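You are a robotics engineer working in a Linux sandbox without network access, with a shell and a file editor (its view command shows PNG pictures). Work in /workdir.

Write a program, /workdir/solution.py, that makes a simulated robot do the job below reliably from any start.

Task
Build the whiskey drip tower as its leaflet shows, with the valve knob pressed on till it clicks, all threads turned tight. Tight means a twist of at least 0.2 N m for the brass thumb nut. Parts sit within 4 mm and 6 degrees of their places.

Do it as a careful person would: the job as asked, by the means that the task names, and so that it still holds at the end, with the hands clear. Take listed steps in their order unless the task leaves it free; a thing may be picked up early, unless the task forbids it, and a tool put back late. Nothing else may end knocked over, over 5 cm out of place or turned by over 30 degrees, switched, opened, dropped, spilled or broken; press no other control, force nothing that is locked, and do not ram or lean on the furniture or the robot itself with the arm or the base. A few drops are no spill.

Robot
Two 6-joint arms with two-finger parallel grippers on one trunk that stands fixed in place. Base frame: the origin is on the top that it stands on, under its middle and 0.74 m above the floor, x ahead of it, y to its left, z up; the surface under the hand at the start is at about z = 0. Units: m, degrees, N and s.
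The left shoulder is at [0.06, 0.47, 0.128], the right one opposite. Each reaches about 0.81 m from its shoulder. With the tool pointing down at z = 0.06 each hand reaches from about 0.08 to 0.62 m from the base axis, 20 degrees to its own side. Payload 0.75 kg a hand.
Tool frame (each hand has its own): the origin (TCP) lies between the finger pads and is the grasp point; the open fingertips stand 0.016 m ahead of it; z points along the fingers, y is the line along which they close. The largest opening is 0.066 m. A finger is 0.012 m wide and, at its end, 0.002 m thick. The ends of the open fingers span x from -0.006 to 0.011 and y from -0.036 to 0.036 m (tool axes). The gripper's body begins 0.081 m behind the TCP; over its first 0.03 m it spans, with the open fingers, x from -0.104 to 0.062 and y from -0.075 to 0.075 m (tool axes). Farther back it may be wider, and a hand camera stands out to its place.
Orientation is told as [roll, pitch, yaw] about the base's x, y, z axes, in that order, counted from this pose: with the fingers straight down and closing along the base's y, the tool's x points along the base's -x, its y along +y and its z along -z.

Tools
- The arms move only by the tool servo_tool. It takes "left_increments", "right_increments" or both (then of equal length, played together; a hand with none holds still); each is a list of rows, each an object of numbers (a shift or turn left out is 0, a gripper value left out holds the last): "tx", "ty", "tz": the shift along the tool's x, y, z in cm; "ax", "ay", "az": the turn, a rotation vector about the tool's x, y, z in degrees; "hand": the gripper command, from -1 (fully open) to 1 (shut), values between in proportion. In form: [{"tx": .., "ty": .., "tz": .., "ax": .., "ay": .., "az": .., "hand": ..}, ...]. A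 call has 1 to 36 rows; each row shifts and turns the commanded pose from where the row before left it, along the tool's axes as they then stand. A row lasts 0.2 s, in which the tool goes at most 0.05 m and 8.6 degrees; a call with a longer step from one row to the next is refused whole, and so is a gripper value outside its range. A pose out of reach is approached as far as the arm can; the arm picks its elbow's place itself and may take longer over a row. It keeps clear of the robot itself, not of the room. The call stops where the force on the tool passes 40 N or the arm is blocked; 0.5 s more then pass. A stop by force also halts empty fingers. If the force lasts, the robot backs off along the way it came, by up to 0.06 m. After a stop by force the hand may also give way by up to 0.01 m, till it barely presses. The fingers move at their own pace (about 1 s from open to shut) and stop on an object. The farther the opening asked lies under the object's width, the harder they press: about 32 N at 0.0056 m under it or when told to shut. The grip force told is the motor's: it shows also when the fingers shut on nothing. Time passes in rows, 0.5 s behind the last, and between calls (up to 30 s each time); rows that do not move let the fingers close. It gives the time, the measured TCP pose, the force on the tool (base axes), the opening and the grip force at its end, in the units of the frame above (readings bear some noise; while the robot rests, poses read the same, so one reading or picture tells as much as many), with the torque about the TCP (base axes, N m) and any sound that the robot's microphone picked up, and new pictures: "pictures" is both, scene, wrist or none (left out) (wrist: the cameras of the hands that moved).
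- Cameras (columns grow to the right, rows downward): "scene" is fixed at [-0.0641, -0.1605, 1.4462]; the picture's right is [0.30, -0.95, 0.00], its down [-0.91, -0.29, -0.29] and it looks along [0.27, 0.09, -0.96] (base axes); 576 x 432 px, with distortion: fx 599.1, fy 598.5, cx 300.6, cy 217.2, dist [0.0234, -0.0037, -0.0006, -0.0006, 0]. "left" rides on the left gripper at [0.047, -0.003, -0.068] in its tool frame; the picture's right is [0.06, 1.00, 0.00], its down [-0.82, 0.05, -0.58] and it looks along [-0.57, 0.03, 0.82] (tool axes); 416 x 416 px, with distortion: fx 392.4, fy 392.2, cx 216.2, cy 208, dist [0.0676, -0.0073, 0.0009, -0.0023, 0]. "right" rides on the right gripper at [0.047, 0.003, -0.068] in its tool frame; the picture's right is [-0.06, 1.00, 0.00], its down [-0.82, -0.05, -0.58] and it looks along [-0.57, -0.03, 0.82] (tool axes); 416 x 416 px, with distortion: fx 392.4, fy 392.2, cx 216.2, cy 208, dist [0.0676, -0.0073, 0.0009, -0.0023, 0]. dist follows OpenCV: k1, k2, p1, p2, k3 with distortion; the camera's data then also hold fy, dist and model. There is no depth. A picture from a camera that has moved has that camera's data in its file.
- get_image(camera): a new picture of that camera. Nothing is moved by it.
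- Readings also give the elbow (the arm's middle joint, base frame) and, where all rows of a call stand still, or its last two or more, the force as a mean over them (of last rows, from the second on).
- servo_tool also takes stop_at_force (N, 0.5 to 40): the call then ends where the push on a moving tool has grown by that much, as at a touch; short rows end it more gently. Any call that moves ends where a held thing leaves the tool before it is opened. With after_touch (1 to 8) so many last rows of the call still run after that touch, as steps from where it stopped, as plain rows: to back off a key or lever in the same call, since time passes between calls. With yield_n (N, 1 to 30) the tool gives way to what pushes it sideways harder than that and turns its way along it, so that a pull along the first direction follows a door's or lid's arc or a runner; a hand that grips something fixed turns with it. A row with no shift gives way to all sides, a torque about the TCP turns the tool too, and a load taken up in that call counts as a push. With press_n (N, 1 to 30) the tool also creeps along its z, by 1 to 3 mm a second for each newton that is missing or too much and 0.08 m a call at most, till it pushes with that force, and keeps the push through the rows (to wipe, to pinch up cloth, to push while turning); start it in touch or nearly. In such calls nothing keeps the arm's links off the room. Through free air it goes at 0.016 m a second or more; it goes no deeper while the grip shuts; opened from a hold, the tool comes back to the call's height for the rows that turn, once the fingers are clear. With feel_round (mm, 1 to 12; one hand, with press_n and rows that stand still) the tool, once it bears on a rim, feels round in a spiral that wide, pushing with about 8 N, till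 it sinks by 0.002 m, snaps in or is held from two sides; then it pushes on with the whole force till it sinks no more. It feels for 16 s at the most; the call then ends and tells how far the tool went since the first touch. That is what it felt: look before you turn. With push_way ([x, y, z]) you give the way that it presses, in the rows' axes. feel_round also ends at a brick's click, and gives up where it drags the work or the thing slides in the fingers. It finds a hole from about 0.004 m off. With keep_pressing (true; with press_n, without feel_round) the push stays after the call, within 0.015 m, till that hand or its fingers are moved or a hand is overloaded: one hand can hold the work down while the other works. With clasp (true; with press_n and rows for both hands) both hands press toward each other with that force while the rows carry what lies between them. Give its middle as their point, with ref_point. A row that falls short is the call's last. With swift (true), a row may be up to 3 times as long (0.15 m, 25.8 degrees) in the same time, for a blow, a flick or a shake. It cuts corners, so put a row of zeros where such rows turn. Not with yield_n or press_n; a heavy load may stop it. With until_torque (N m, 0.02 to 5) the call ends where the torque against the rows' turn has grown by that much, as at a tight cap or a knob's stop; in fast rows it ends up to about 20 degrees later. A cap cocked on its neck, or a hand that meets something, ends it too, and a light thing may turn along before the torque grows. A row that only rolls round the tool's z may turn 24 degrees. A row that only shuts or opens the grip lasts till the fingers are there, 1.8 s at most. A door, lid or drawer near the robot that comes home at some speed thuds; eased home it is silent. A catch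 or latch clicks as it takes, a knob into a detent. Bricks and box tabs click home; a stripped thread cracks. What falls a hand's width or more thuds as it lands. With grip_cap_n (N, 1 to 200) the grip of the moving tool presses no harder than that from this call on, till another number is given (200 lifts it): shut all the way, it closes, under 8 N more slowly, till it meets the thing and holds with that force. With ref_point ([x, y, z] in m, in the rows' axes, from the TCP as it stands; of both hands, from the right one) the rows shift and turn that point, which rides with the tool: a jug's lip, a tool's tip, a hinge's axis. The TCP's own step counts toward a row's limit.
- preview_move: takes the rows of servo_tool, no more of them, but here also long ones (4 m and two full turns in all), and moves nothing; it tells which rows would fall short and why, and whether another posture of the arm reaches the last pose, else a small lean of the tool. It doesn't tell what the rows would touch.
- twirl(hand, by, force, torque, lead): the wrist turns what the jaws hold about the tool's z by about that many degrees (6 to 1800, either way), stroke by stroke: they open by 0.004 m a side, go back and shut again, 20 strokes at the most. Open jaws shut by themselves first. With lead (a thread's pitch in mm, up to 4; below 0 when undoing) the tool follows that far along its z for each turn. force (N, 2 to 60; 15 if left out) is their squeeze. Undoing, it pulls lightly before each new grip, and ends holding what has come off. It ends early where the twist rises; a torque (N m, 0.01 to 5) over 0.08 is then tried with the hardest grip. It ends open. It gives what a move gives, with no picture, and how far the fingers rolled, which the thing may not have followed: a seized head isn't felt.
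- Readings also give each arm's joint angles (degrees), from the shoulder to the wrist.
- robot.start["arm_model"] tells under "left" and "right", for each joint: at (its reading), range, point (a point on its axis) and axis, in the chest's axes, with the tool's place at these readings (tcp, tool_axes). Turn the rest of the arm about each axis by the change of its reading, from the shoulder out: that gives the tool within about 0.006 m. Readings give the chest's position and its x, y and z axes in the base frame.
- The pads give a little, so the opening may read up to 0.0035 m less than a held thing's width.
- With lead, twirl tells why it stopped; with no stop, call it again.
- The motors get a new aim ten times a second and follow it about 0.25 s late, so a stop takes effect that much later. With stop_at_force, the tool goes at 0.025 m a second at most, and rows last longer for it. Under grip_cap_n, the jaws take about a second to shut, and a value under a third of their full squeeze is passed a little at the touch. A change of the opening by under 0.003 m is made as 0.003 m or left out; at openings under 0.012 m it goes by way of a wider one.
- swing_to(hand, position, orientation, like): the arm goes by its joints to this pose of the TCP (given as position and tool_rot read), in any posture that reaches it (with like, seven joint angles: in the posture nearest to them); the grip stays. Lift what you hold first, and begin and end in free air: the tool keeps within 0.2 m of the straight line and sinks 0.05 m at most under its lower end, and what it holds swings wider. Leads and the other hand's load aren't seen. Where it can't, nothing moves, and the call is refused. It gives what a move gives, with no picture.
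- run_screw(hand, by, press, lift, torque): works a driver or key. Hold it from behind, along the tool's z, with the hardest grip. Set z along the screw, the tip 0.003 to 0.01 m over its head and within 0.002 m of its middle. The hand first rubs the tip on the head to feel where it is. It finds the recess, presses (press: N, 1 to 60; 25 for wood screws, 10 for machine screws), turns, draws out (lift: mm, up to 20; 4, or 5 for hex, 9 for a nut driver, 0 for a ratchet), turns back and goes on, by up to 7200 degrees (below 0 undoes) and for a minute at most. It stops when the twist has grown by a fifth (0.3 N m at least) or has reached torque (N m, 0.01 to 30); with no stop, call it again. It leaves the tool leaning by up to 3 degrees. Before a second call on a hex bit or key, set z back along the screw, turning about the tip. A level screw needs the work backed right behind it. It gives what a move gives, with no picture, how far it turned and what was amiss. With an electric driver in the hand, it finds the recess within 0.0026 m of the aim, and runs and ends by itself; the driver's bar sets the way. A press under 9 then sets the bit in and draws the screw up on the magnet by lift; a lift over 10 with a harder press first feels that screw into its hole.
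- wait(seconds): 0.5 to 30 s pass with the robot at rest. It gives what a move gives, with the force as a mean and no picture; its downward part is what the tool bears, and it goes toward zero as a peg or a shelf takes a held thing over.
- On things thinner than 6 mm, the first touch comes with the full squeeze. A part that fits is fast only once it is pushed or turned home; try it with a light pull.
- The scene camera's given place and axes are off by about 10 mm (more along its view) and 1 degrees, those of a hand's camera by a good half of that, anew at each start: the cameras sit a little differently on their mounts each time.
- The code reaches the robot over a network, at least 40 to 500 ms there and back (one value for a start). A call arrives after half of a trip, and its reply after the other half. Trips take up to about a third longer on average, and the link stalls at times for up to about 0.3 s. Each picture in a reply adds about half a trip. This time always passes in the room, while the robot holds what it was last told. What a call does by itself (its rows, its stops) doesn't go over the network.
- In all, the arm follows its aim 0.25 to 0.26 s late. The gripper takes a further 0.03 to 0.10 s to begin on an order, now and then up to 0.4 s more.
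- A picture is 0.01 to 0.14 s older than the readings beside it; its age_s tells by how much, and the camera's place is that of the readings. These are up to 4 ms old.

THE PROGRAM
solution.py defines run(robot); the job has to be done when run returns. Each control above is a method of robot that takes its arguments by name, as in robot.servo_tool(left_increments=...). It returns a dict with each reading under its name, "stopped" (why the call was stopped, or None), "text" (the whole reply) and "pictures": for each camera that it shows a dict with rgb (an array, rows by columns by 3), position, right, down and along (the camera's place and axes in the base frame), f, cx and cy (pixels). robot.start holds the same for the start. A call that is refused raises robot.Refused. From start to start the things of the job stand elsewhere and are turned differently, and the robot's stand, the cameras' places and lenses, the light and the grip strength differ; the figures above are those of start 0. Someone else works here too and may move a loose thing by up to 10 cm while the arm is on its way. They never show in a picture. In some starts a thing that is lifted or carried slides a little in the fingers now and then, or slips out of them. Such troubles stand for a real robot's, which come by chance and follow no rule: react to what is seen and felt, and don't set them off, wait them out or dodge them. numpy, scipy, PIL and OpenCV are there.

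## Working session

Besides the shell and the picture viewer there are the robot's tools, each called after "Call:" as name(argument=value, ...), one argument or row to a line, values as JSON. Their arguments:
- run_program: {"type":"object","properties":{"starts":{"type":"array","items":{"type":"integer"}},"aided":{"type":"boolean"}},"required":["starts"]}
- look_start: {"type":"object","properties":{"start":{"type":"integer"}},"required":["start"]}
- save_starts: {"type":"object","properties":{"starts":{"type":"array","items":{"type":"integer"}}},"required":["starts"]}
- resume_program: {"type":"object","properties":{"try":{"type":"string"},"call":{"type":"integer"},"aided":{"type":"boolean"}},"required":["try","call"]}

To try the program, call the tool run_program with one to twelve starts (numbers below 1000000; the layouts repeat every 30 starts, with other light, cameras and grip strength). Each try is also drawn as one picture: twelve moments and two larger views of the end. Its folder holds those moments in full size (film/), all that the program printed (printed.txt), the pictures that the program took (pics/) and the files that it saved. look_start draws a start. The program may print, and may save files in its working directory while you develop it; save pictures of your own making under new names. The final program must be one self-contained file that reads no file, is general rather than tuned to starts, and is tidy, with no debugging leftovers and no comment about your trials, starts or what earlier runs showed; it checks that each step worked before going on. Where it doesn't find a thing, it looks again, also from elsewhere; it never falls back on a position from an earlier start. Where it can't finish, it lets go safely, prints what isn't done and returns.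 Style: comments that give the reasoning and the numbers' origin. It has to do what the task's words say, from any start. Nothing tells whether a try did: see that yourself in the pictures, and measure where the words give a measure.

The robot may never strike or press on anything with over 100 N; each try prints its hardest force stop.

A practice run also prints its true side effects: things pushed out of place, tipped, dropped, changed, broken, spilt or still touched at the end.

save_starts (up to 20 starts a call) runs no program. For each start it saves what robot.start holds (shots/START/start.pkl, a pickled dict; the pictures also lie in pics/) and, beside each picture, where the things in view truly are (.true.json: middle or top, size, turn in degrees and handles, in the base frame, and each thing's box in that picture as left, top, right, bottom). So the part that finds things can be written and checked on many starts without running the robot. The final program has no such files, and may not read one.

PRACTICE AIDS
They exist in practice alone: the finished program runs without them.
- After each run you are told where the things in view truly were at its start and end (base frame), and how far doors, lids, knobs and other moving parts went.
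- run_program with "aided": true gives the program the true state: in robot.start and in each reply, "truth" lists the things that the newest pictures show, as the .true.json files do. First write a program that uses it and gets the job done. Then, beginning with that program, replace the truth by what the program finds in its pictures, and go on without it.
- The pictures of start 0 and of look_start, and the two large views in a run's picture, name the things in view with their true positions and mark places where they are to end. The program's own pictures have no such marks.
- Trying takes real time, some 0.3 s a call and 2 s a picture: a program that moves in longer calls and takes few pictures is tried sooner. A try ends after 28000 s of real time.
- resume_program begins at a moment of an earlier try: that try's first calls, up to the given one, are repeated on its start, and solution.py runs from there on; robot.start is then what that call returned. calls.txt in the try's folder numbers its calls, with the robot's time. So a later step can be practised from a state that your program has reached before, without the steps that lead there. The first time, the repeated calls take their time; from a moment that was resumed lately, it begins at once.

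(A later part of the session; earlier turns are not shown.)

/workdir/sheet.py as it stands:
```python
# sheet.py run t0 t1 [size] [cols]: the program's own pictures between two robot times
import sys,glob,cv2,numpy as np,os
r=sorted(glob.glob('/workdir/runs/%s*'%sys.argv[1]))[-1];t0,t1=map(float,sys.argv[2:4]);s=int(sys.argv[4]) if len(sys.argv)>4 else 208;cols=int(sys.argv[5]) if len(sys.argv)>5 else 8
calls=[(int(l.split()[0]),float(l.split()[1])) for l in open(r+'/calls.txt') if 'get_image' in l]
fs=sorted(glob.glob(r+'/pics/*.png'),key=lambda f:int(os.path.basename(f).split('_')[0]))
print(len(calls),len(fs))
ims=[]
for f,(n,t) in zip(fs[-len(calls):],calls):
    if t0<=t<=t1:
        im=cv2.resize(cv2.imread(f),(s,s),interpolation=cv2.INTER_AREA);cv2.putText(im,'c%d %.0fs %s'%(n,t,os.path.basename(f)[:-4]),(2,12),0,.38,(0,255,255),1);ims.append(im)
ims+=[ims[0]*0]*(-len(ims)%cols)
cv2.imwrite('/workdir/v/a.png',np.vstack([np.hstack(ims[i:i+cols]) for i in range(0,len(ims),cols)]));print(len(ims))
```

Call:
run_program(
  starts=[226,230,232,234,235,236,237,238,239,243],
)

```text
start 226: the program ran to its end; ended at 3240 s after 1704 calls; force stops 0; side effects: none; picture: runs/055_start226/film.png
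truly, at the start (base frame, m): tower foot middle [0.395, -0.007, 0.125], turned -96.0 degrees; catch flask middle [0.258, -0.225, 0.042], turned -50.0 degrees; short copper spacer middle [0.275, 0.175, 0.052], turned -90.0 degrees; long black spacer middle [0.325, 0.2, 0.062], turned -90.0 degrees; short copper spacer middle [0.275, 0.225, 0.052], turned -90.0 degrees; long black spacer middle [0.325, 0.25, 0.062], turned -90.0 degrees; short copper spacer middle [0.275, 0.275, 0.052], turned -90.0 degrees; long black spacer middle [0.325, 0.3, 0.062], turned -90.0 degrees; walnut tower deck middle [0.458, 0.366, 0.024], turned -90.0 degrees; walnut tower deck middle [0.458, 0.214, 0.024], turned -90.0 degrees; clear spice jar middle [0.151, -0.075, 0.035], turned -15.0 degrees; stem filter middle [0.48, -0.38, 0.047], turned -116.0 degrees; spice basket middle [0.37, -0.497, 0.028], turned -79.0 degrees; drip spreader middle [0.225, -0.456, 0.008], turned 167.0 degrees; amber whiskey tank middle [0.45, -0.2, 0.049], turned 176.0 degrees; valve rod middle [0.49, -0.27, 0.057], turned -90.0 degrees
truly, at the end (base frame, m): tower foot middle [0.398, -0.01, 0.125], turned -98.0 degrees; short copper spacer middle [0.36, 0.051, 0.062], turned -119.0 degrees; long black spacer middle [0.36, 0.051, 0.168], turned -120.0 degrees; short copper spacer middle [0.346, -0.059, 0.062], turned -169.0 degrees; long black spacer middle [0.345, -0.059, 0.168], turned -166.0 degrees; walnut tower deck middle [0.4, -0.009, 0.11], turned -98.0 degrees; walnut tower deck middle [0.4, -0.01, 0.226], turned -97.0 degrees; clear spice jar middle [0.395, -0.009, 0.127], turned -75.0 degrees; spice basket middle [0.394, -0.009, 0.15], turned 42.0 degrees; amber whiskey tank middle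 [0.393, -0.01, 0.249], turned -131.0 degrees; valve rod middle [0.392, -0.011, 0.268], turned -95.0 degrees; tank lid middle [0.392, -0.011, 0.292], turned -77.0 degrees; brass thumb nut middle [0.447, -0.017, 0.237], turned 51.0 degrees; brass thumb nut middle [0.36, 0.05, 0.237], turned 155.0 degrees; brass thumb nut middle [0.346, -0.059, 0.237], turned 174.0 degrees; valve knob middle [0.392, -0.012, 0.313], turned 122.0 degrees
The drip tower is built.

start 230: the program ran to its end; ended at 3596 s after 1665 calls; force stops 0; side effects: none; picture: runs/055_start230/film.png
truly, at the start (base frame, m): tower foot middle [0.401, 0.005, 0.125], turned -85.0 degrees; catch flask middle [0.373, -0.4, 0.042], turned 76.0 degrees; short copper spacer middle [0.275, 0.175, 0.052], turned -90.0 degrees; long black spacer middle [0.325, 0.2, 0.062], turned -90.0 degrees; short copper spacer middle [0.275, 0.225, 0.052], turned -90.0 degrees; long black spacer middle [0.325, 0.25, 0.062], turned -90.0 degrees; long black spacer middle [0.325, 0.3, 0.062], turned -90.0 degrees; walnut tower deck middle [0.458, 0.366, 0.024], turned -90.0 degrees; walnut tower deck middle [0.458, 0.214, 0.024], turned -90.0 degrees; clear spice jar middle [0.566, -0.249, 0.032], turned 15.0 degrees; stem filter middle [0.196, -0.055, 0.039], turned 5.0 degrees; spice basket middle [0.325, -0.181, 0.036], turned 1.0 degrees; drip spreader middle [0.29, -0.486, 0.008], turned -20.0 degrees; amber whiskey tank middle [0.13, -0.27, 0.041], turned 160.0 degrees; valve rod middle [0.49, -0.27, 0.057], turned -90.0 degrees; tank lid middle [0.651, -0.366, 0.01], turned -93.0 degrees
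truly, at the end (base frame, m): tower foot middle [0.402, 0.007, 0.125], turned -83.0 degrees; catch flask middle [0.397, 0.006, 0.052], turned 141.0 degrees; short copper spacer middle [0.452, 0.012, 0.062], turned 178.0 degrees; long black spacer middle [0.452, 0.013, 0.168], turned 172.0 degrees; short copper spacer middle [0.351, 0.056, 0.062], turned -108.0 degrees; long black spacer middle [0.351, 0.056, 0.168], turned -113.0 degrees; short copper spacer middle [0.364, -0.054, 0.062], turned -143.0 degrees; long black spacer middle [0.364, -0.053, 0.168], turned -153.0 degrees; walnut tower deck middle [0.405, 0.007, 0.11], turned -83.0 degrees; walnut tower deck middle [0.404, 0.008, 0.226], turned -83.0 degrees; clear spice jar middle [0.397, 0.006, 0.127], turned 13.0 degrees; spice basket middle [0.397, 0.005, 0.15], turned 59.0 degrees; drip spreader middle [0.397, 0.004, 0.186], turned 79.0 degrees; amber whiskey tank middle [0.397, 0.007, 0.249], turned -128.0 degrees; valve rod middle [0.397, 0.006, 0.268], turned -27.0 degrees; tank lid middle [0.397, 0.006, 0.292], turned -11.0 degrees
The drip tower is built.

start 232: the program ran to its end; ended at 2089 s after 1055 calls; force stops 0; side effects: none; picture: runs/055_start232/film.png
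truly, at the start (base frame, m): tower foot middle [0.244, -0.003, 0.125], turned 1.0 degrees; catch flask middle [0.207, -0.159, 0.042], turned 147.0 degrees; short copper spacer middle [0.225, 0.175, 0.052], turned -90.0 degrees; long black spacer middle [0.275, 0.2, 0.062], turned -90.0 degrees; short copper spacer middle [0.225, 0.225, 0.052], turned -90.0 degrees; long black spacer middle [0.275, 0.25, 0.062], turned -90.0 degrees; short copper spacer middle [0.225, 0.275, 0.052], turned -90.0 degrees; long black spacer middle [0.275, 0.3, 0.062], turned -90.0 degrees; walnut tower deck middle [0.408, 0.366, 0.024], turned -90.0 degrees; walnut tower deck middle [0.408, 0.214, 0.024], turned -90.0 degrees; clear spice jar middle [0.309, -0.411, 0.043], turned -101.0 degrees; stem filter middle [0.504, -0.281, 0.044], turned 81.0 degrees; spice basket middle [0.387, -0.147, 0.036], turned -72.0 degrees; drip spreader middle [0.173, -0.382, 0.013], turned -96.0 degrees; amber whiskey tank middle [0.594, -0.328, 0.041], turned 111.0 degrees; valve rod middle [0.44, -0.27, 0.057], turned -90.0 degrees
truly, at the end (base frame, m): tower foot middle [0.244, -0.003, 0.125], turned 2.0 degrees; catch flask middle [0.243, -0.007, 0.052], turned -116.0 degrees; short copper spacer middle [0.243, 0.047, 0.062], turned -114.0 degrees; long black spacer middle [0.242, 0.047, 0.168], turned -112.0 degrees; short copper spacer middle [0.19, -0.05, 0.062], turned -161.0 degrees; long black spacer middle [0.19, -0.05, 0.168], turned -171.0 degrees; short copper spacer middle [0.3, -0.047, 0.062], turned 132.0 degrees; long black spacer middle [0.3, -0.047, 0.168], turned -65.0 degrees; walnut tower deck middle [0.244, -0.001, 0.11], turned 2.0 degrees; walnut tower deck middle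 [0.243, -0.001, 0.226], turned 2.0 degrees; clear spice jar middle [0.245, -0.009, 0.127], turned 1.0 degrees; stem filter middle [0.244, -0.008, 0.157], turned 113.0 degrees; spice basket middle [0.245, -0.008, 0.15], turned -101.0 degrees; drip spreader middle [0.244, -0.007, 0.186], turned 168.0 degrees; amber whiskey tank middle [0.594, -0.328, 0.041], turned 111.0 degrees; valve rod middle [0.44, -0.27, 0.057], turned -90.0 degrees
Giving up: no free way for the left arm
Not done: brass thumb nut, brass thumb nut, amber whiskey tank, valve rod, tank lid, black valve knob

start 234: the program ran to its end; ended at 3413 s after 1635 calls; force stops 0; side effects: none; picture: runs/055_start234/film.png
truly, at the start (base frame, m): tower foot middle [0.375, 0.01, 0.125], turned -90.0 degrees; catch flask middle [0.276, -0.16, 0.042], turned 88.0 degrees; short copper spacer middle [0.275, 0.175, 0.052], turned -90.0 degrees; long black spacer middle [0.325, 0.2, 0.062], turned -90.0 degrees; short copper spacer middle [0.275, 0.225, 0.052], turned -90.0 degrees; long black spacer middle [0.325, 0.25, 0.062], turned -90.0 degrees; short copper spacer middle [0.275, 0.275, 0.052], turned -90.0 degrees; long black spacer middle [0.325, 0.3, 0.062], turned -90.0 degrees; walnut tower deck middle [0.458, 0.366, 0.024], turned -90.0 degrees; walnut tower deck middle [0.458, 0.214, 0.024], turned -90.0 degrees; clear spice jar middle [0.404, -0.346, 0.043], turned 121.0 degrees; stem filter middle [0.509, -0.032, 0.039], turned 94.0 degrees; spice basket middle [0.173, 0.059, 0.028], turned 123.0 degrees; amber whiskey tank middle [0.154, -0.226, 0.041], turned 19.0 degrees; valve rod middle [0.49, -0.27, 0.057], turned -90.0 degrees; tank lid middle [0.125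, -0.03, 0.01], turned -8.0 degrees
truly, at the end (base frame, m): tower foot middle [0.377, 0.013, 0.125], turned -90.0 degrees; short copper spacer middle [0.332, 0.069, 0.062], turned -125.0 degrees; long black spacer middle [0.332, 0.069, 0.168], turned -112.0 degrees; short copper spacer middle [0.332, -0.042, 0.062], turned -156.0 degrees; long black spacer middle [0.332, -0.041, 0.168], turned -159.0 degrees; walnut tower deck middle [0.379, 0.013, 0.11], turned -90.0 degrees; walnut tower deck middle [0.379, 0.014, 0.226], turned -90.0 degrees; clear spice jar middle [0.37, 0.014, 0.127], turned -156.0 degrees; amber whiskey tank middle [0.371, 0.013, 0.249], turned -89.0 degrees; valve rod middle [0.371, 0.014, 0.268], turned -78.0 degrees; tank lid middle [0.371, 0.014, 0.292], turned -61.0 degrees; brass thumb nut middle [0.427, 0.014, 0.237], turned 105.0 degrees; brass thumb nut middle [0.331, 0.068, 0.237], turned -81.0 degrees; brass thumb nut middle [0.332, -0.042, 0.237], turned -121.0 degrees; valve knob middle [0.371, 0.015, 0.313], turned 151.0 degrees; tower frame board middle [0.39, 0.29, 0.017], turned -90.0 degrees
The drip tower is built.

start 235: the program ran to its end; ended at 3536 s after 1865 calls; force stops 0; side effects: none; picture: runs/055_start235/film.png
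truly, at the start (base frame, m): tower foot middle [0.399, 0.0, 0.125], turned -91.0 degrees; catch flask middle [0.316, -0.288, 0.042], turned 174.0 degrees; short copper spacer middle [0.275, 0.175, 0.052], turned -90.0 degrees; long black spacer middle [0.325, 0.2, 0.062], turned -90.0 degrees; short copper spacer middle [0.275, 0.225, 0.052], turned -90.0 degrees; long black spacer middle [0.325, 0.25, 0.062], turned -90.0 degrees; long black spacer middle [0.325, 0.3, 0.062], turned -90.0 degrees; walnut tower deck middle [0.458, 0.366, 0.024], turned -90.0 degrees; walnut tower deck middle [0.458, 0.214, 0.024], turned -90.0 degrees; clear spice jar middle [0.221, 0.046, 0.035], turned 54.0 degrees; stem filter middle [0.684, -0.296, 0.039], turned 20.0 degrees; spice basket middle [0.369, -0.413, 0.036], turned -86.0 degrees; drip spreader middle [0.143, -0.171, 0.008], turned -27.0 degrees; amber whiskey tank middle [0.492, -0.206, 0.049], turned 14.0 degrees; tank lid middle [0.104, -0.022, 0.01], turned -121.0 degrees; brass thumb nut middle [0.141, 0.234, 0.008], turned -37.0 degrees
truly, at the end (base frame, m): tower foot middle [0.402, -0.003, 0.125], turned -94.0 degrees; catch flask middle [0.397, -0.004, 0.052], turned -161.0 degrees; long black spacer middle [0.452, -0.006, 0.168], turned 162.0 degrees; short copper spacer middle [0.361, 0.055, 0.062], turned -135.0 degrees; long black spacer middle [0.36, 0.055, 0.168], turned -121.0 degrees; short copper spacer middle [0.354, -0.056, 0.062], turned -137.0 degrees; long black spacer middle [0.354, -0.055, 0.168], turned -165.0 degrees; walnut tower deck middle [0.404, -0.002, 0.11], turned -94.0 degrees; walnut tower deck middle [0.404, -0.002, 0.226], turned -94.0 degrees; clear spice jar middle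 [0.397, -0.001, 0.127], turned 34.0 degrees; spice basket middle [0.398, 0.0, 0.15], turned 23.0 degrees; drip spreader middle [0.397, -0.001, 0.186], turned -28.0 degrees; amber whiskey tank middle [0.397, -0.003, 0.249], turned 78.0 degrees; valve rod middle [0.396, -0.003, 0.268], turned -103.0 degrees; tank lid middle [0.396, -0.003, 0.292], turned 169.0 degrees; brass thumb nut middle [0.361, 0.055, 0.237], turned -10.0 degrees
The drip tower is built.

start 236: the program ran to its end; ended at 3156 s after 1685 calls; force stops 0; side effects: none; picture: runs/055_start236/film.png
truly, at the start (base frame, m): tower foot middle [0.355, 0.018, 0.125], turned -102.0 degrees; catch flask middle [0.217, -0.243, 0.038], turned -141.0 degrees; short copper spacer middle [0.275, 0.175, 0.052], turned -90.0 degrees; long black spacer middle [0.325, 0.2, 0.062], turned -90.0 degrees; short copper spacer middle [0.275, 0.225, 0.052], turned -90.0 degrees; long black spacer middle [0.325, 0.25, 0.062], turned -90.0 degrees; short copper spacer middle [0.275, 0.275, 0.052], turned -90.0 degrees; long black spacer middle [0.325, 0.3, 0.062], turned -90.0 degrees; walnut tower deck middle [0.458, 0.366, 0.024], turned -90.0 degrees; walnut tower deck middle [0.458, 0.214, 0.024], turned -90.0 degrees; clear spice jar middle [0.173, 0.037, 0.035], turned -10.0 degrees; stem filter middle [0.347, -0.237, 0.047], turned 74.0 degrees; spice basket middle [0.499, -0.038, 0.028], turned -19.0 degrees; drip spreader middle [0.19, -0.391, 0.008], turned 177.0 degrees; amber whiskey tank middle [0.16, -0.054, 0.041], turned 155.0 degrees; valve rod middle [0.49, -0.27, 0.057], turned -90.0 degrees
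truly, at the end (base frame, m): tower foot middle [0.356, 0.018, 0.125], turned -102.0 degrees; short copper spacer middle [0.322, 0.081, 0.062], turned -128.0 degrees; long black spacer middle [0.323, 0.082, 0.168], turned -108.0 degrees; short copper spacer middle [0.301, -0.026, 0.062], turned -140.0 degrees; long black spacer middle [0.301, -0.027, 0.168], turned -148.0 degrees; walnut tower deck middle [0.359, 0.018, 0.11], turned -102.0 degrees; walnut tower deck middle [0.358, 0.018, 0.226], turned -101.0 degrees; amber whiskey tank middle [0.35, 0.019, 0.249], turned 105.0 degrees; valve rod middle [0.349, 0.019, 0.268], turned -35.0 degrees; tank lid middle [0.35, 0.019, 0.292], turned -50.0 degrees; brass thumb nut middle [0.323, 0.081, 0.237], turned 131.0 degrees; brass thumb nut middle [0.301, -0.027, 0.237], turned 136.0 degrees; brass thumb nut middle [0.405, 0.008, 0.237], turned 61.0 degrees; valve knob middle [0.349, 0.019, 0.313], turned 19.0 degrees; tower frame board middle [0.39, 0.29, 0.017], turned -90.0 degrees; tower glass board middle [0.39, -0.27, 0.016], turned -90.0 degrees
The drip tower is built.

start 237: the program ran to its end; ended at 3529 s after 1673 calls; force stops 0; side effects: none; picture: runs/055_start237/film.png
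truly, at the start (base frame, m): tower foot middle [0.416, 0.022, 0.125], turned -91.0 degrees; catch flask middle [0.246, -0.175, 0.042], turned -26.0 degrees; short copper spacer middle [0.275, 0.175, 0.052], turned -90.0 degrees; long black spacer middle [0.325, 0.2, 0.062], turned -90.0 degrees; short copper spacer middle [0.275, 0.225, 0.052], turned -90.0 degrees; long black spacer middle [0.325, 0.25, 0.062], turned -90.0 degrees; short copper spacer middle [0.275, 0.275, 0.052], turned -90.0 degrees; long black spacer middle [0.325, 0.3, 0.062], turned -90.0 degrees; walnut tower deck middle [0.458, 0.366, 0.024], turned -90.0 degrees; walnut tower deck middle [0.458, 0.214, 0.024], turned -90.0 degrees; clear spice jar middle [0.185, -0.279, 0.035], turned 43.0 degrees; stem filter middle [0.648, -0.292, 0.039], turned 27.0 degrees; spice basket middle [0.254, 0.087, 0.028], turned -133.0 degrees; drip spreader middle [0.198, -0.438, 0.008], turned -155.0 degrees; amber whiskey tank middle [0.447, -0.191, 0.049], turned 27.0 degrees; valve rod middle [0.49, -0.27, 0.057], turned -90.0 degrees
truly, at the end (base frame, m): tower foot middle [0.418, 0.022, 0.125], turned -92.0 degrees; catch flask middle [0.413, 0.023, 0.052], turned -49.0 degrees; short copper spacer middle [0.375, 0.079, 0.062], turned -122.0 degrees; long black spacer middle [0.375, 0.079, 0.168], turned -105.0 degrees; short copper spacer middle [0.371, -0.031, 0.062], turned -156.0 degrees; long black spacer middle [0.371, -0.03, 0.168], turned -161.0 degrees; walnut tower deck middle [0.421, 0.023, 0.11], turned -92.0 degrees; walnut tower deck middle [0.421, 0.023, 0.226], turned -92.0 degrees; clear spice jar middle [0.414, 0.025, 0.127], turned 114.0 degrees; spice basket middle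 [0.414, 0.026, 0.15], turned -143.0 degrees; drip spreader middle [0.413, 0.026, 0.186], turned 143.0 degrees; amber whiskey tank middle [0.414, 0.023, 0.249], turned 84.0 degrees; valve rod middle [0.414, 0.022, 0.268], turned -27.0 degrees; tank lid middle [0.414, 0.022, 0.292], turned -107.0 degrees; brass thumb nut middle [0.375, 0.079, 0.237], turned -111.0 degrees; brass thumb nut middle [0.37, -0.031, 0.237], turned 74.0 degrees
The drip tower is built.

start 238: the program ran to its end; ended at 3031 s after 1623 calls; force stops 0; side effects: none; picture: runs/055_start238/film.png
truly, at the start (base frame, m): tower foot middle [0.31, 0.01, 0.125], turned 95.0 degrees; catch flask middle [0.326, -0.267, 0.042], turned -108.0 degrees; short copper spacer middle [0.275, 0.175, 0.052], turned -90.0 degrees; long black spacer middle [0.325, 0.2, 0.062], turned -90.0 degrees; long black spacer middle [0.325, 0.25, 0.062], turned -90.0 degrees; long black spacer middle [0.325, 0.3, 0.062], turned -90.0 degrees; walnut tower deck middle [0.458, 0.366, 0.024], turned -90.0 degrees; walnut tower deck middle [0.458, 0.214, 0.024], turned -90.0 degrees; clear spice jar middle [0.138, -0.132, 0.035], turned -4.0 degrees; stem filter middle [0.406, -0.401, 0.047], turned 85.0 degrees; spice basket middle [0.452, -0.191, 0.036], turned -100.0 degrees; drip spreader middle [0.551, -0.403, 0.014], turned 89.0 degrees; amber whiskey tank middle [0.184, -0.304, 0.041], turned -161.0 degrees; valve rod middle [0.49, -0.27, 0.057], turned -90.0 degrees; brass thumb nut middle [0.134, 0.165, 0.008], turned -65.0 degrees; brass thumb nut middle [0.32, 0.419, 0.016], turned 56.0 degrees
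truly, at the end (base frame, m): tower foot middle [0.313, 0.014, 0.125], turned 97.0 degrees; catch flask middle [0.318, 0.013, 0.052], turned 9.0 degrees; short copper spacer middle [0.264, 0.008, 0.062], turned -121.0 degrees; long black spacer middle [0.264, 0.008, 0.168], turned -113.0 degrees; short copper spacer middle [0.352, 0.073, 0.062], turned -153.0 degrees; walnut tower deck middle [0.311, 0.013, 0.11], turned 97.0 degrees; walnut tower deck middle [0.311, 0.013, 0.226], turned 97.0 degrees; clear spice jar middle [0.319, 0.015, 0.127], turned 12.0 degrees; stem filter middle [0.319, 0.013, 0.157], turned -143.0 degrees; spice basket middle [0.319, 0.014, 0.15], turned -93.0 degrees; drip spreader middle [0.319, 0.013, 0.186], turned -159.0 degrees; amber whiskey tank middle [0.319, 0.013, 0.249], turned -72.0 degrees; valve rod middle [0.319, 0.012, 0.268], turned -65.0 degrees; tank lid middle [0.32, 0.012, 0.292], turned 93.0 degrees; brass thumb nut middle [0.364, -0.036, 0.237], turned -124.0 degrees; brass thumb nut middle [0.264, 0.008, 0.237], turned -65.0 degrees
The drip tower is built.

start 239: the program ran to its end; ended at 3211 s after 1706 calls; force stops 0; side effects: none; picture: runs/055_start239/film.png
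truly, at the start (base frame, m): tower foot middle [0.393, 0.006, 0.125], turned -81.0 degrees; catch flask middle [0.237, 0.044, 0.034], turned 140.0 degrees; short copper spacer middle [0.275, 0.175, 0.052], turned -90.0 degrees; long black spacer middle [0.325, 0.2, 0.062], turned -90.0 degrees; short copper spacer middle [0.275, 0.225, 0.052], turned -90.0 degrees; long black spacer middle [0.325, 0.25, 0.062], turned -90.0 degrees; short copper spacer middle [0.275, 0.275, 0.052], turned -90.0 degrees; long black spacer middle [0.325, 0.3, 0.062], turned -90.0 degrees; walnut tower deck middle [0.458, 0.366, 0.024], turned -90.0 degrees; walnut tower deck middle [0.458, 0.214, 0.024], turned -90.0 degrees; clear spice jar middle [0.527, -0.418, 0.043], turned -168.0 degrees; stem filter middle [0.443, -0.18, 0.047], turned 37.0 degrees; spice basket middle [0.175, -0.151, 0.028], turned -38.0 degrees; drip spreader middle [0.087, -0.322, 0.008], turned -118.0 degrees; amber whiskey tank middle [0.296, -0.362, 0.049], turned 24.0 degrees; valve rod middle [0.49, -0.27, 0.057], turned -90.0 degrees
truly, at the end (base frame, m): tower foot middle [0.395, 0.008, 0.125], turned -80.0 degrees; catch flask middle [0.39, 0.006, 0.052], turned 172.0 degrees; short copper spacer middle [0.445, 0.016, 0.062], turned 175.0 degrees; long black spacer middle [0.444, 0.017, 0.168], turned 164.0 degrees; short copper spacer middle [0.341, 0.054, 0.062], turned -114.0 degrees; long black spacer middle [0.341, 0.054, 0.168], turned -118.0 degrees; short copper spacer middle [0.361, -0.055, 0.062], turned -140.0 degrees; long black spacer middle [0.361, -0.054, 0.168], turned 168.0 degrees; walnut tower deck middle [0.398, 0.009, 0.11], turned -80.0 degrees; walnut tower deck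 middle [0.397, 0.009, 0.226], turned -80.0 degrees; clear spice jar middle [0.391, 0.008, 0.127], turned -82.0 degrees; stem filter middle [0.39, 0.007, 0.157], turned 53.0 degrees; spice basket middle [0.39, 0.007, 0.15], turned 35.0 degrees; drip spreader middle [0.39, 0.007, 0.186], turned -6.0 degrees; amber whiskey tank middle [0.388, 0.008, 0.249], turned 134.0 degrees; valve rod middle [0.388, 0.007, 0.268], turned -80.0 degrees
The drip tower is built.

start 243: the program ran to its end; ended at 3233 s after 1634 calls; force stops 0; side effects: none; picture: runs/055_start243/film.png
truly, at the start (base frame, m): tower foot middle [0.375, 0.01, 0.125], turned -90.0 degrees; catch flask middle [0.092, -0.178, 0.034], turned 109.0 degrees; short copper spacer middle [0.275, 0.175, 0.052], turned -90.0 degrees; long black spacer middle [0.325, 0.2, 0.062], turned -90.0 degrees; short copper spacer middle [0.275, 0.225, 0.052], turned -90.0 degrees; long black spacer middle [0.325, 0.25, 0.062], turned -90.0 degrees; short copper spacer middle [0.275, 0.275, 0.052], turned -90.0 degrees; long black spacer middle [0.325, 0.3, 0.062], turned -90.0 degrees; walnut tower deck middle [0.458, 0.366, 0.024], turned -90.0 degrees; walnut tower deck middle [0.458, 0.214, 0.024], turned -90.0 degrees; clear spice jar middle [0.215, -0.029, 0.035], turned -83.0 degrees; stem filter middle [0.502, -0.043, 0.039], turned 116.0 degrees; spice basket middle [0.556, -0.341, 0.033], turned 72.0 degrees; drip spreader middle [0.39, -0.353, 0.016], turned -141.0 degrees; amber whiskey tank middle [0.402, -0.22, 0.052], turned -23.0 degrees; valve rod middle [0.49, -0.27, 0.057], turned -90.0 degrees
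truly, at the end (base frame, m): tower foot middle [0.378, 0.012, 0.125], turned -89.0 degrees; catch flask middle [0.373, 0.013, 0.052], turned 104.0 degrees; short copper spacer middle [0.333, 0.067, 0.062], turned -108.0 degrees; long black spacer middle [0.332, 0.067, 0.168], turned -112.0 degrees; short copper spacer middle [0.334, -0.043, 0.062], turned -159.0 degrees; long black spacer middle [0.334, -0.043, 0.168], turned -159.0 degrees; walnut tower deck middle [0.381, 0.012, 0.11], turned -89.0 degrees; walnut tower deck middle [0.38, 0.013, 0.226], turned -89.0 degrees; clear spice jar middle [0.374, 0.012, 0.127], turned -68.0 degrees; spice basket middle [0.374, 0.012, 0.15], turned 89.0 degrees; amber whiskey tank middle [0.372, 0.012, 0.249], turned 43.0 degrees; valve rod middle [0.371, 0.012, 0.268], turned -81.0 degrees; tank lid middle [0.371, 0.013, 0.292], turned 61.0 degrees; brass thumb nut middle [0.428, 0.013, 0.237], turned -57.0 degrees; brass thumb nut middle [0.332, 0.067, 0.237], turned -71.0 degrees; brass thumb nut middle [0.334, -0.043, 0.237], turned -122.0 degrees
The drip tower is built.
```

```bash
cd /workdir; cp solution.py sol_055.py; tail -45 runs/055_start232/calls.txt | tr '\n' ';'; python3 sheet.py 055_start232 1700 2100 200 8; cat src/o_turn.py
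```

```text
1011 2018.2 s servo_tool;1012 2019.2 s servo_tool;1013 2020.2 s servo_tool;1014 2021.3 s servo_tool;1015 2022.3 s servo_tool;1016 2023.4 s servo_tool;1017 2024.5 s servo_tool;1018 2025.5 s servo_tool;1019 2026.6 s servo_tool;1020 2027.6 s servo_tool;1021 2028.6 s servo_tool;1022 2029.7 s servo_tool;1023 2030.7 s servo_tool;1024 2031.8 s servo_tool;1025 2032.8 s servo_tool;1026 2033.9 s servo_tool;1027 2035.0 s servo_tool;1028 2036.0 s servo_tool;1029 2037.1 s servo_tool;1030 2038.1 s servo_tool;1031 2039.2 s servo_tool;1032 2040.2 s servo_tool;1033 2041.2 s servo_tool;1034 2042.3 s servo_tool;1035 2043.3 s servo_tool;1036 2044.4 s servo_tool;1037 2046.5 s servo_tool;1038 2046.6 s get_image;1039 2048.6 s servo_tool;1040 2049.8 s servo_tool;1041 2052.7 s servo_tool;1042 2052.8 s get_image;1043 2058.4 s servo_tool;1044 2058.5 s get_image;1045 2061.5 s wait;1046 2064.2 s wait;1047 2066.8 s wait;1048 2069.5 s wait;1049 2072.1 s wait;1050 2074.8 s wait;1051 2077.4 s wait;1052 2080.2 s wait;1053 2083.0 s wait;1054 2085.7 s wait;1055 2088.7 s servo_tool;181 184
24


# ---------------------------------------------------------------- turning the nuts

# The hands cannot point straight down over the nuts, so they lean and swing about the rod instead of rolling.
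TURNING = grasps(across(25.6, 14, 8), steepest=57, plays=(11,))
THREAD_START = 7 * MM       # how far over the deck a nut rests before its thread has taken
NEARLY_DOWN = 1.6 * MM      # a nut that is down reads 0.5 to 1 mm over the deck; a turn takes it 1.25 mm
# The task asks for 0.2 N m. Past its seat a nut's twist grows by 0.01 N m a degree, until the pads slip at about 0.3.
# Readings scatter by 0.05, so one at the first value counts for nothing, and one at the second counts in full.
TIGHT = (0.2, 0.3)


def eased(start, end):
    """The angles of a stroke's rows, eased in and out so that the hand does not jerk the tower."""
    share = np.r_[0, np.cumsum([0.4, 0.8] + [1] * int(abs(end - start) / (7 * DEG) - 1.4) + [0.8, 0.4])]
    return start + (end - start) * share / share[-1]


class Turner(Fitter):
    def plan_strokes(self, nut):
        """The arm, the grasp, the first turn and the angle of the longest free stroke about a nut."""
        best = (-np.inf, None)
        turns = np.arange(len(SPINS))
        deck_top = self.fitted(DECK).pose[2, 3] + DECK.height
        for arm in self.arms:
            tools = tools_at(frame((*nut.pose[:2, 3], deck_top)), NUT, TURNING)
            cost = course_cost(self.room, arm, [tools, raised(tools, THREAD_START + 0.006)],
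                               np.array([grasp.opening for grasp in TURNING]), [nut])
            joints = arm.joints_for(tools)
            cost[~(abs(joints - np.roll(joints, 1, 1)).max(-1) < 22 * DEG)] = np.inf
            run_in = course_cost(self.room, arm, [tools @ frame((0, 0, -RUN_IN))], np.full(len(TURNING), OPEN), [nut])
            for count in range(4, 18):
                runs = (turns[:, None] - np.arange(count)) % len(turns)
                worth = math.log(count) - 0.35 * np.maximum(cost[:, runs].max(-1), run_in)
                grasp, first = np.unravel_index(worth.argmax(), worth.shape)
                if worth.max() > best[0]:
                    best = (worth.max(), (arm, TURNING[grasp], SPINS[first], (count - 1) * yaw_of(SPINS[1])))
        if best[1] is None:
            raise NoWay("no hand can turn the nut")
        return best[1]

    def see_nut(self, arm, nut):
        """Takes a nut's place, and with it the tower's, from a picture; gives how high it stands over the deck."""
        deck, hiding = self.fitted(DECK), self.hiding(nut)
        views = [arm.look()]
        for shift in np.array([(1.5, 1.5, 1.5), (3, 3, 1.5)]) * MM:
            guess = Guess(NUT, nut.pose, shift, DEG, hiding=hiding)
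            under = Guess(DECK, deck.pose, shift, (0.2 * DEG, 0.2 * DEG, DEG), hiding=NUT.solids(nut.pose),
                          focus=(nut.middle, 0.06))
            if fit([guess, under], views)[0].shows(0.7):
                break
        gap = carry(inverse(under.pose), guess.pose[:3, 3])[2] - DECK.height
        say('   nut', (guess.pose[:3, 3] - nut.pose[:3, 3]) / MM, 'z %.1f gap %.1f' % (guess.pose[2, 3] / MM, gap / MM), '%.2f %.2f' % (guess.score, under.score)) #D
        shot('nut', fit.views, [guess, under]) #D
        if not guess.shows(0.55):
            raise Trouble("the nut does not show on its rod")
        moved = frame((guess.pose - nut.pose)[:3, 3] * (1, 1, 0))
        for part in self.room.parts:
            if part.fitted:
                part.pose = moved @ part.pose
        nut.pose = frame(guess.pose[:3, 3])
        return gap

    def tighten(self, nut):
        """Runs a nut down its rod, stroke by stroke, until three readings have shown it tight."""
        nut.pose = frame(nut.pose[:3, 3])
        self.clear_away()
        arm, grasp, first, span = self.plan_strokes(nut)
        say('   strokes', arm.name, grasp.lean, 'span %.0f' % (span / DEG)) #D
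        knots = np.r_[0, np.linspace(8 * DEG, span, 5)]

        def tools(angles):
            return nut.pose @ first @ turn_pose(-angles) @ grasp.tool

        def forward(angles, **options):
            rows = np.array([np.interp(angles[1:], knots, column) for column in trims.T]).T
            arm.go_through(tools(angles), rows, **options)

        def back(angle):
            angles = eased(angle, 0)
            arm.go_through(tools(angles), np.linspace(arm.trim, trims[0], len(angles))[1:])
            say('      back', arm.miss(arm.goal) / MM) #D
            trims[0] = arm.better_trim()

        def rehearse(strokes):
            """Strokes with open fingers show how the arm strays along the way, and the twist of its own friction."""
            friction[:] = 0
            for _ in range(strokes):
                for k in range(1, len(knots)):
                    forward(eased(knots[k - 1], knots[k]))
                    say('      free', arm.miss(arm.goal) / MM, 'twist %.2f' % arm.twist_about(nut.middle)) #D
                    trims[k:] += arm.better_trim() - arm.trim
                    friction[k] += abs(arm.twist_about(nut.middle)) / strokes
                back(span)
            return nut.pose[:2, 3]

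        arm.grip(grasp.opening)
        self.room.travel(arm, arm.joints_for(tools(0) @ frame((0, 0, -RUN_IN))))
        self.shaken = True
        self.see_nut(arm, nut)
        arm.arrive(tools(0) @ frame((0, 0, -0.028)), tools(0)[:3, 2])
        arm.go_on(tools(0))
        trims, friction = np.tile(arm.better_trim(), (len(knots), 1)), np.zeros(len(knots))
        rehearsed_at = rehearse(3)
        tight = turned = felt = 0
        resisting = False
        while turned < 9 * 2 * math.pi and felt < 2 * 2 * math.pi:
            gap = self.see_nut(arm, nut)
            if length(arm.miss(tools(0))) > 3 * MM:
                arm.arrive(tools(0), tools(0)[:3, 2], 1.2 * MM)
            if length(nut.pose[:2, 3] - rehearsed_at) > 1.5 * MM:
                # The strokes have begun to drag the tower, so they no longer run true.
                rehearsed_at = rehearse(2)
            arm.grip(0)
            if not -4.5 * MM < arm.width - grasp.width < 2 * MM:
                raise Trouble("the fingers did not close on the nut")
            if gap > NEARLY_DOWN and tight < 0.2 and not resisting:
                try:
                    forward(eased(0, span), until_torque=1.1 * TIGHT[0])
                    angle = span
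                    say('      swing', arm.miss(arm.goal) / MM, 'w %.1f twist %.2f' % (arm.width / MM, arm.twist_about(nut.middle)), arm.force) #D
                except Stopped:
                    angle, resisting = abs(yaw_of(arm.tool @ inverse(tools(0)))), True
            else:
                # Pads that slip walk off the nut and drag the tower, so the last turn is felt out in small steps.
                angle, twist, resisting, began = 0, 0, False, arm.miss(arm.goal)
                while angle < span - 6 * DEG and tight < 3 and length((arm.miss(arm.goal) - began)[:2]) < 2.5 * MM:
                    angles = angle + np.linspace(0, 3 if twist > 0.07 else 6, 3) * DEG
                    angle = angles[-1]
                    forward(angles)
                    twist = arm.twist_about(nut.middle) - np.interp(angle, knots[1:], friction[1:])
                    tight += np.interp(twist, TIGHT, (0, 1))
                    say('      feel %.0f %.2f w %.1f' % (angle / DEG, twist, arm.width / MM), arm.miss(arm.goal) / MM) #D
                felt += angle
            turned += angle
            arm.grip(grasp.opening)
            if tight >= 3:
                gap = self.see_nut(arm, nut)
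                self.withdraw(arm)
                if gap > NEARLY_DOWN:
                    break
                return
            back(angle)
        raise Trouble("the nut does not come down tight")
```

View /workdir/runs/055_start232/film.png

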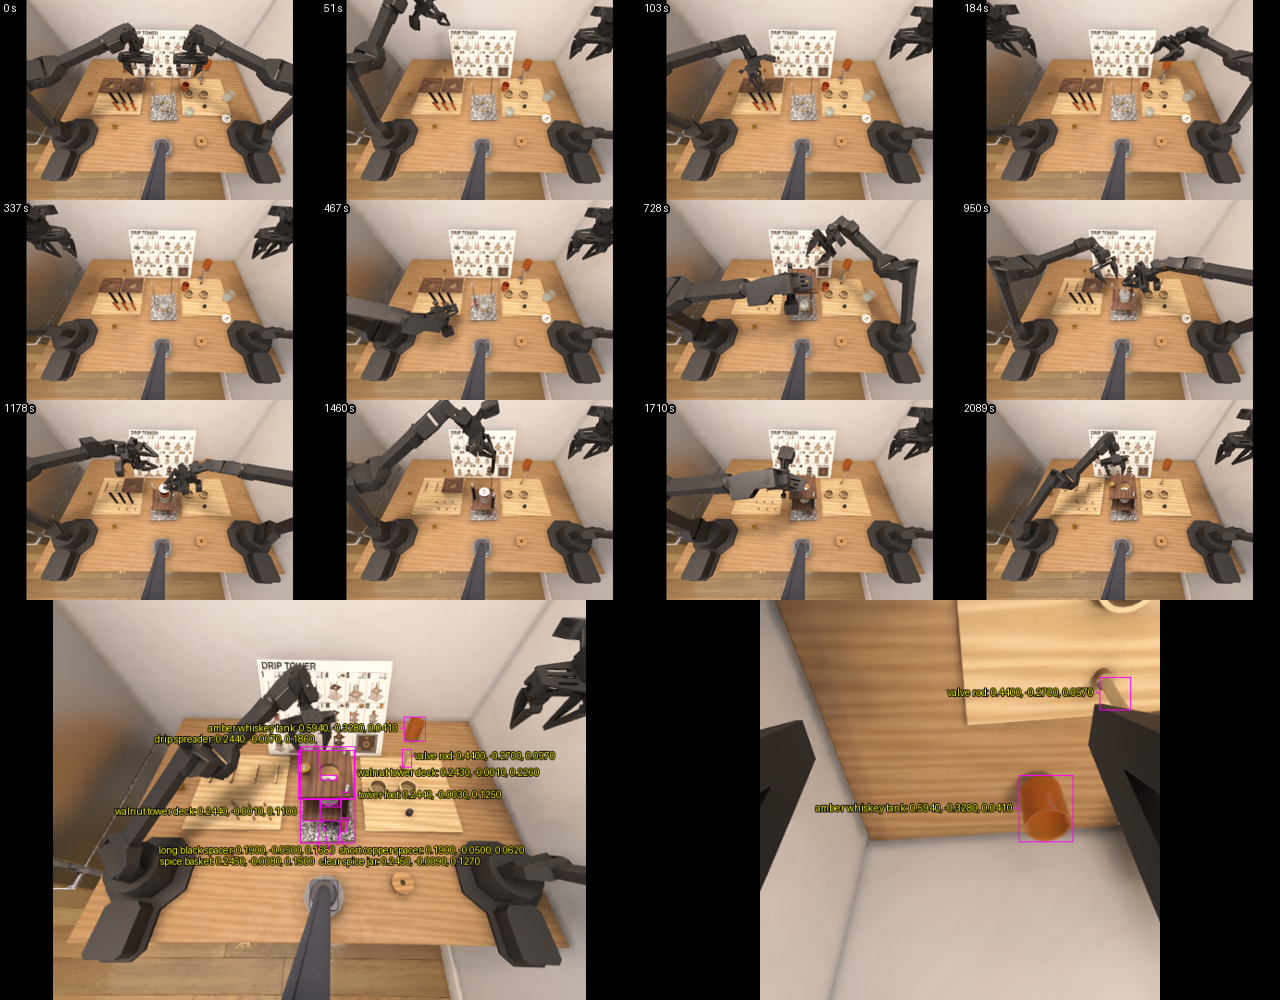

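```bash
cd /workdir; cmp solution.py sol_055.py && echo same; wc solution.py; ls src; grep -n "def route\|def travel\|default_rng\|no free way" src/*.py
```

```text
same
  2833  19241 151791 solution.py
a_base.py
b_arm.py
c_view.py
d_cal.py
f_room.py
g_shape.py
h_parts.py
i_fit.py
j_find.py
k_survey.py
m_plan.py
n_act.py
o_turn.py
p_job.py
src/f_room.py:151:    def route(self, arm, start, goal, margin):
src/f_room.py:170:        chance = np.random.default_rng(0)
src/f_room.py:203:    def travel(self, arm, goal, margins=MARGINS):
src/f_room.py:210:            raise NoWay("no free way for the %s arm" % arm.name)
src/j_find.py:127:        nudges = np.random.default_rng(0).normal(size=(12, 6)) * (4 * MM, 4 * MM, 8 * MM, 9 * DEG, 9 * DEG, 0)
```

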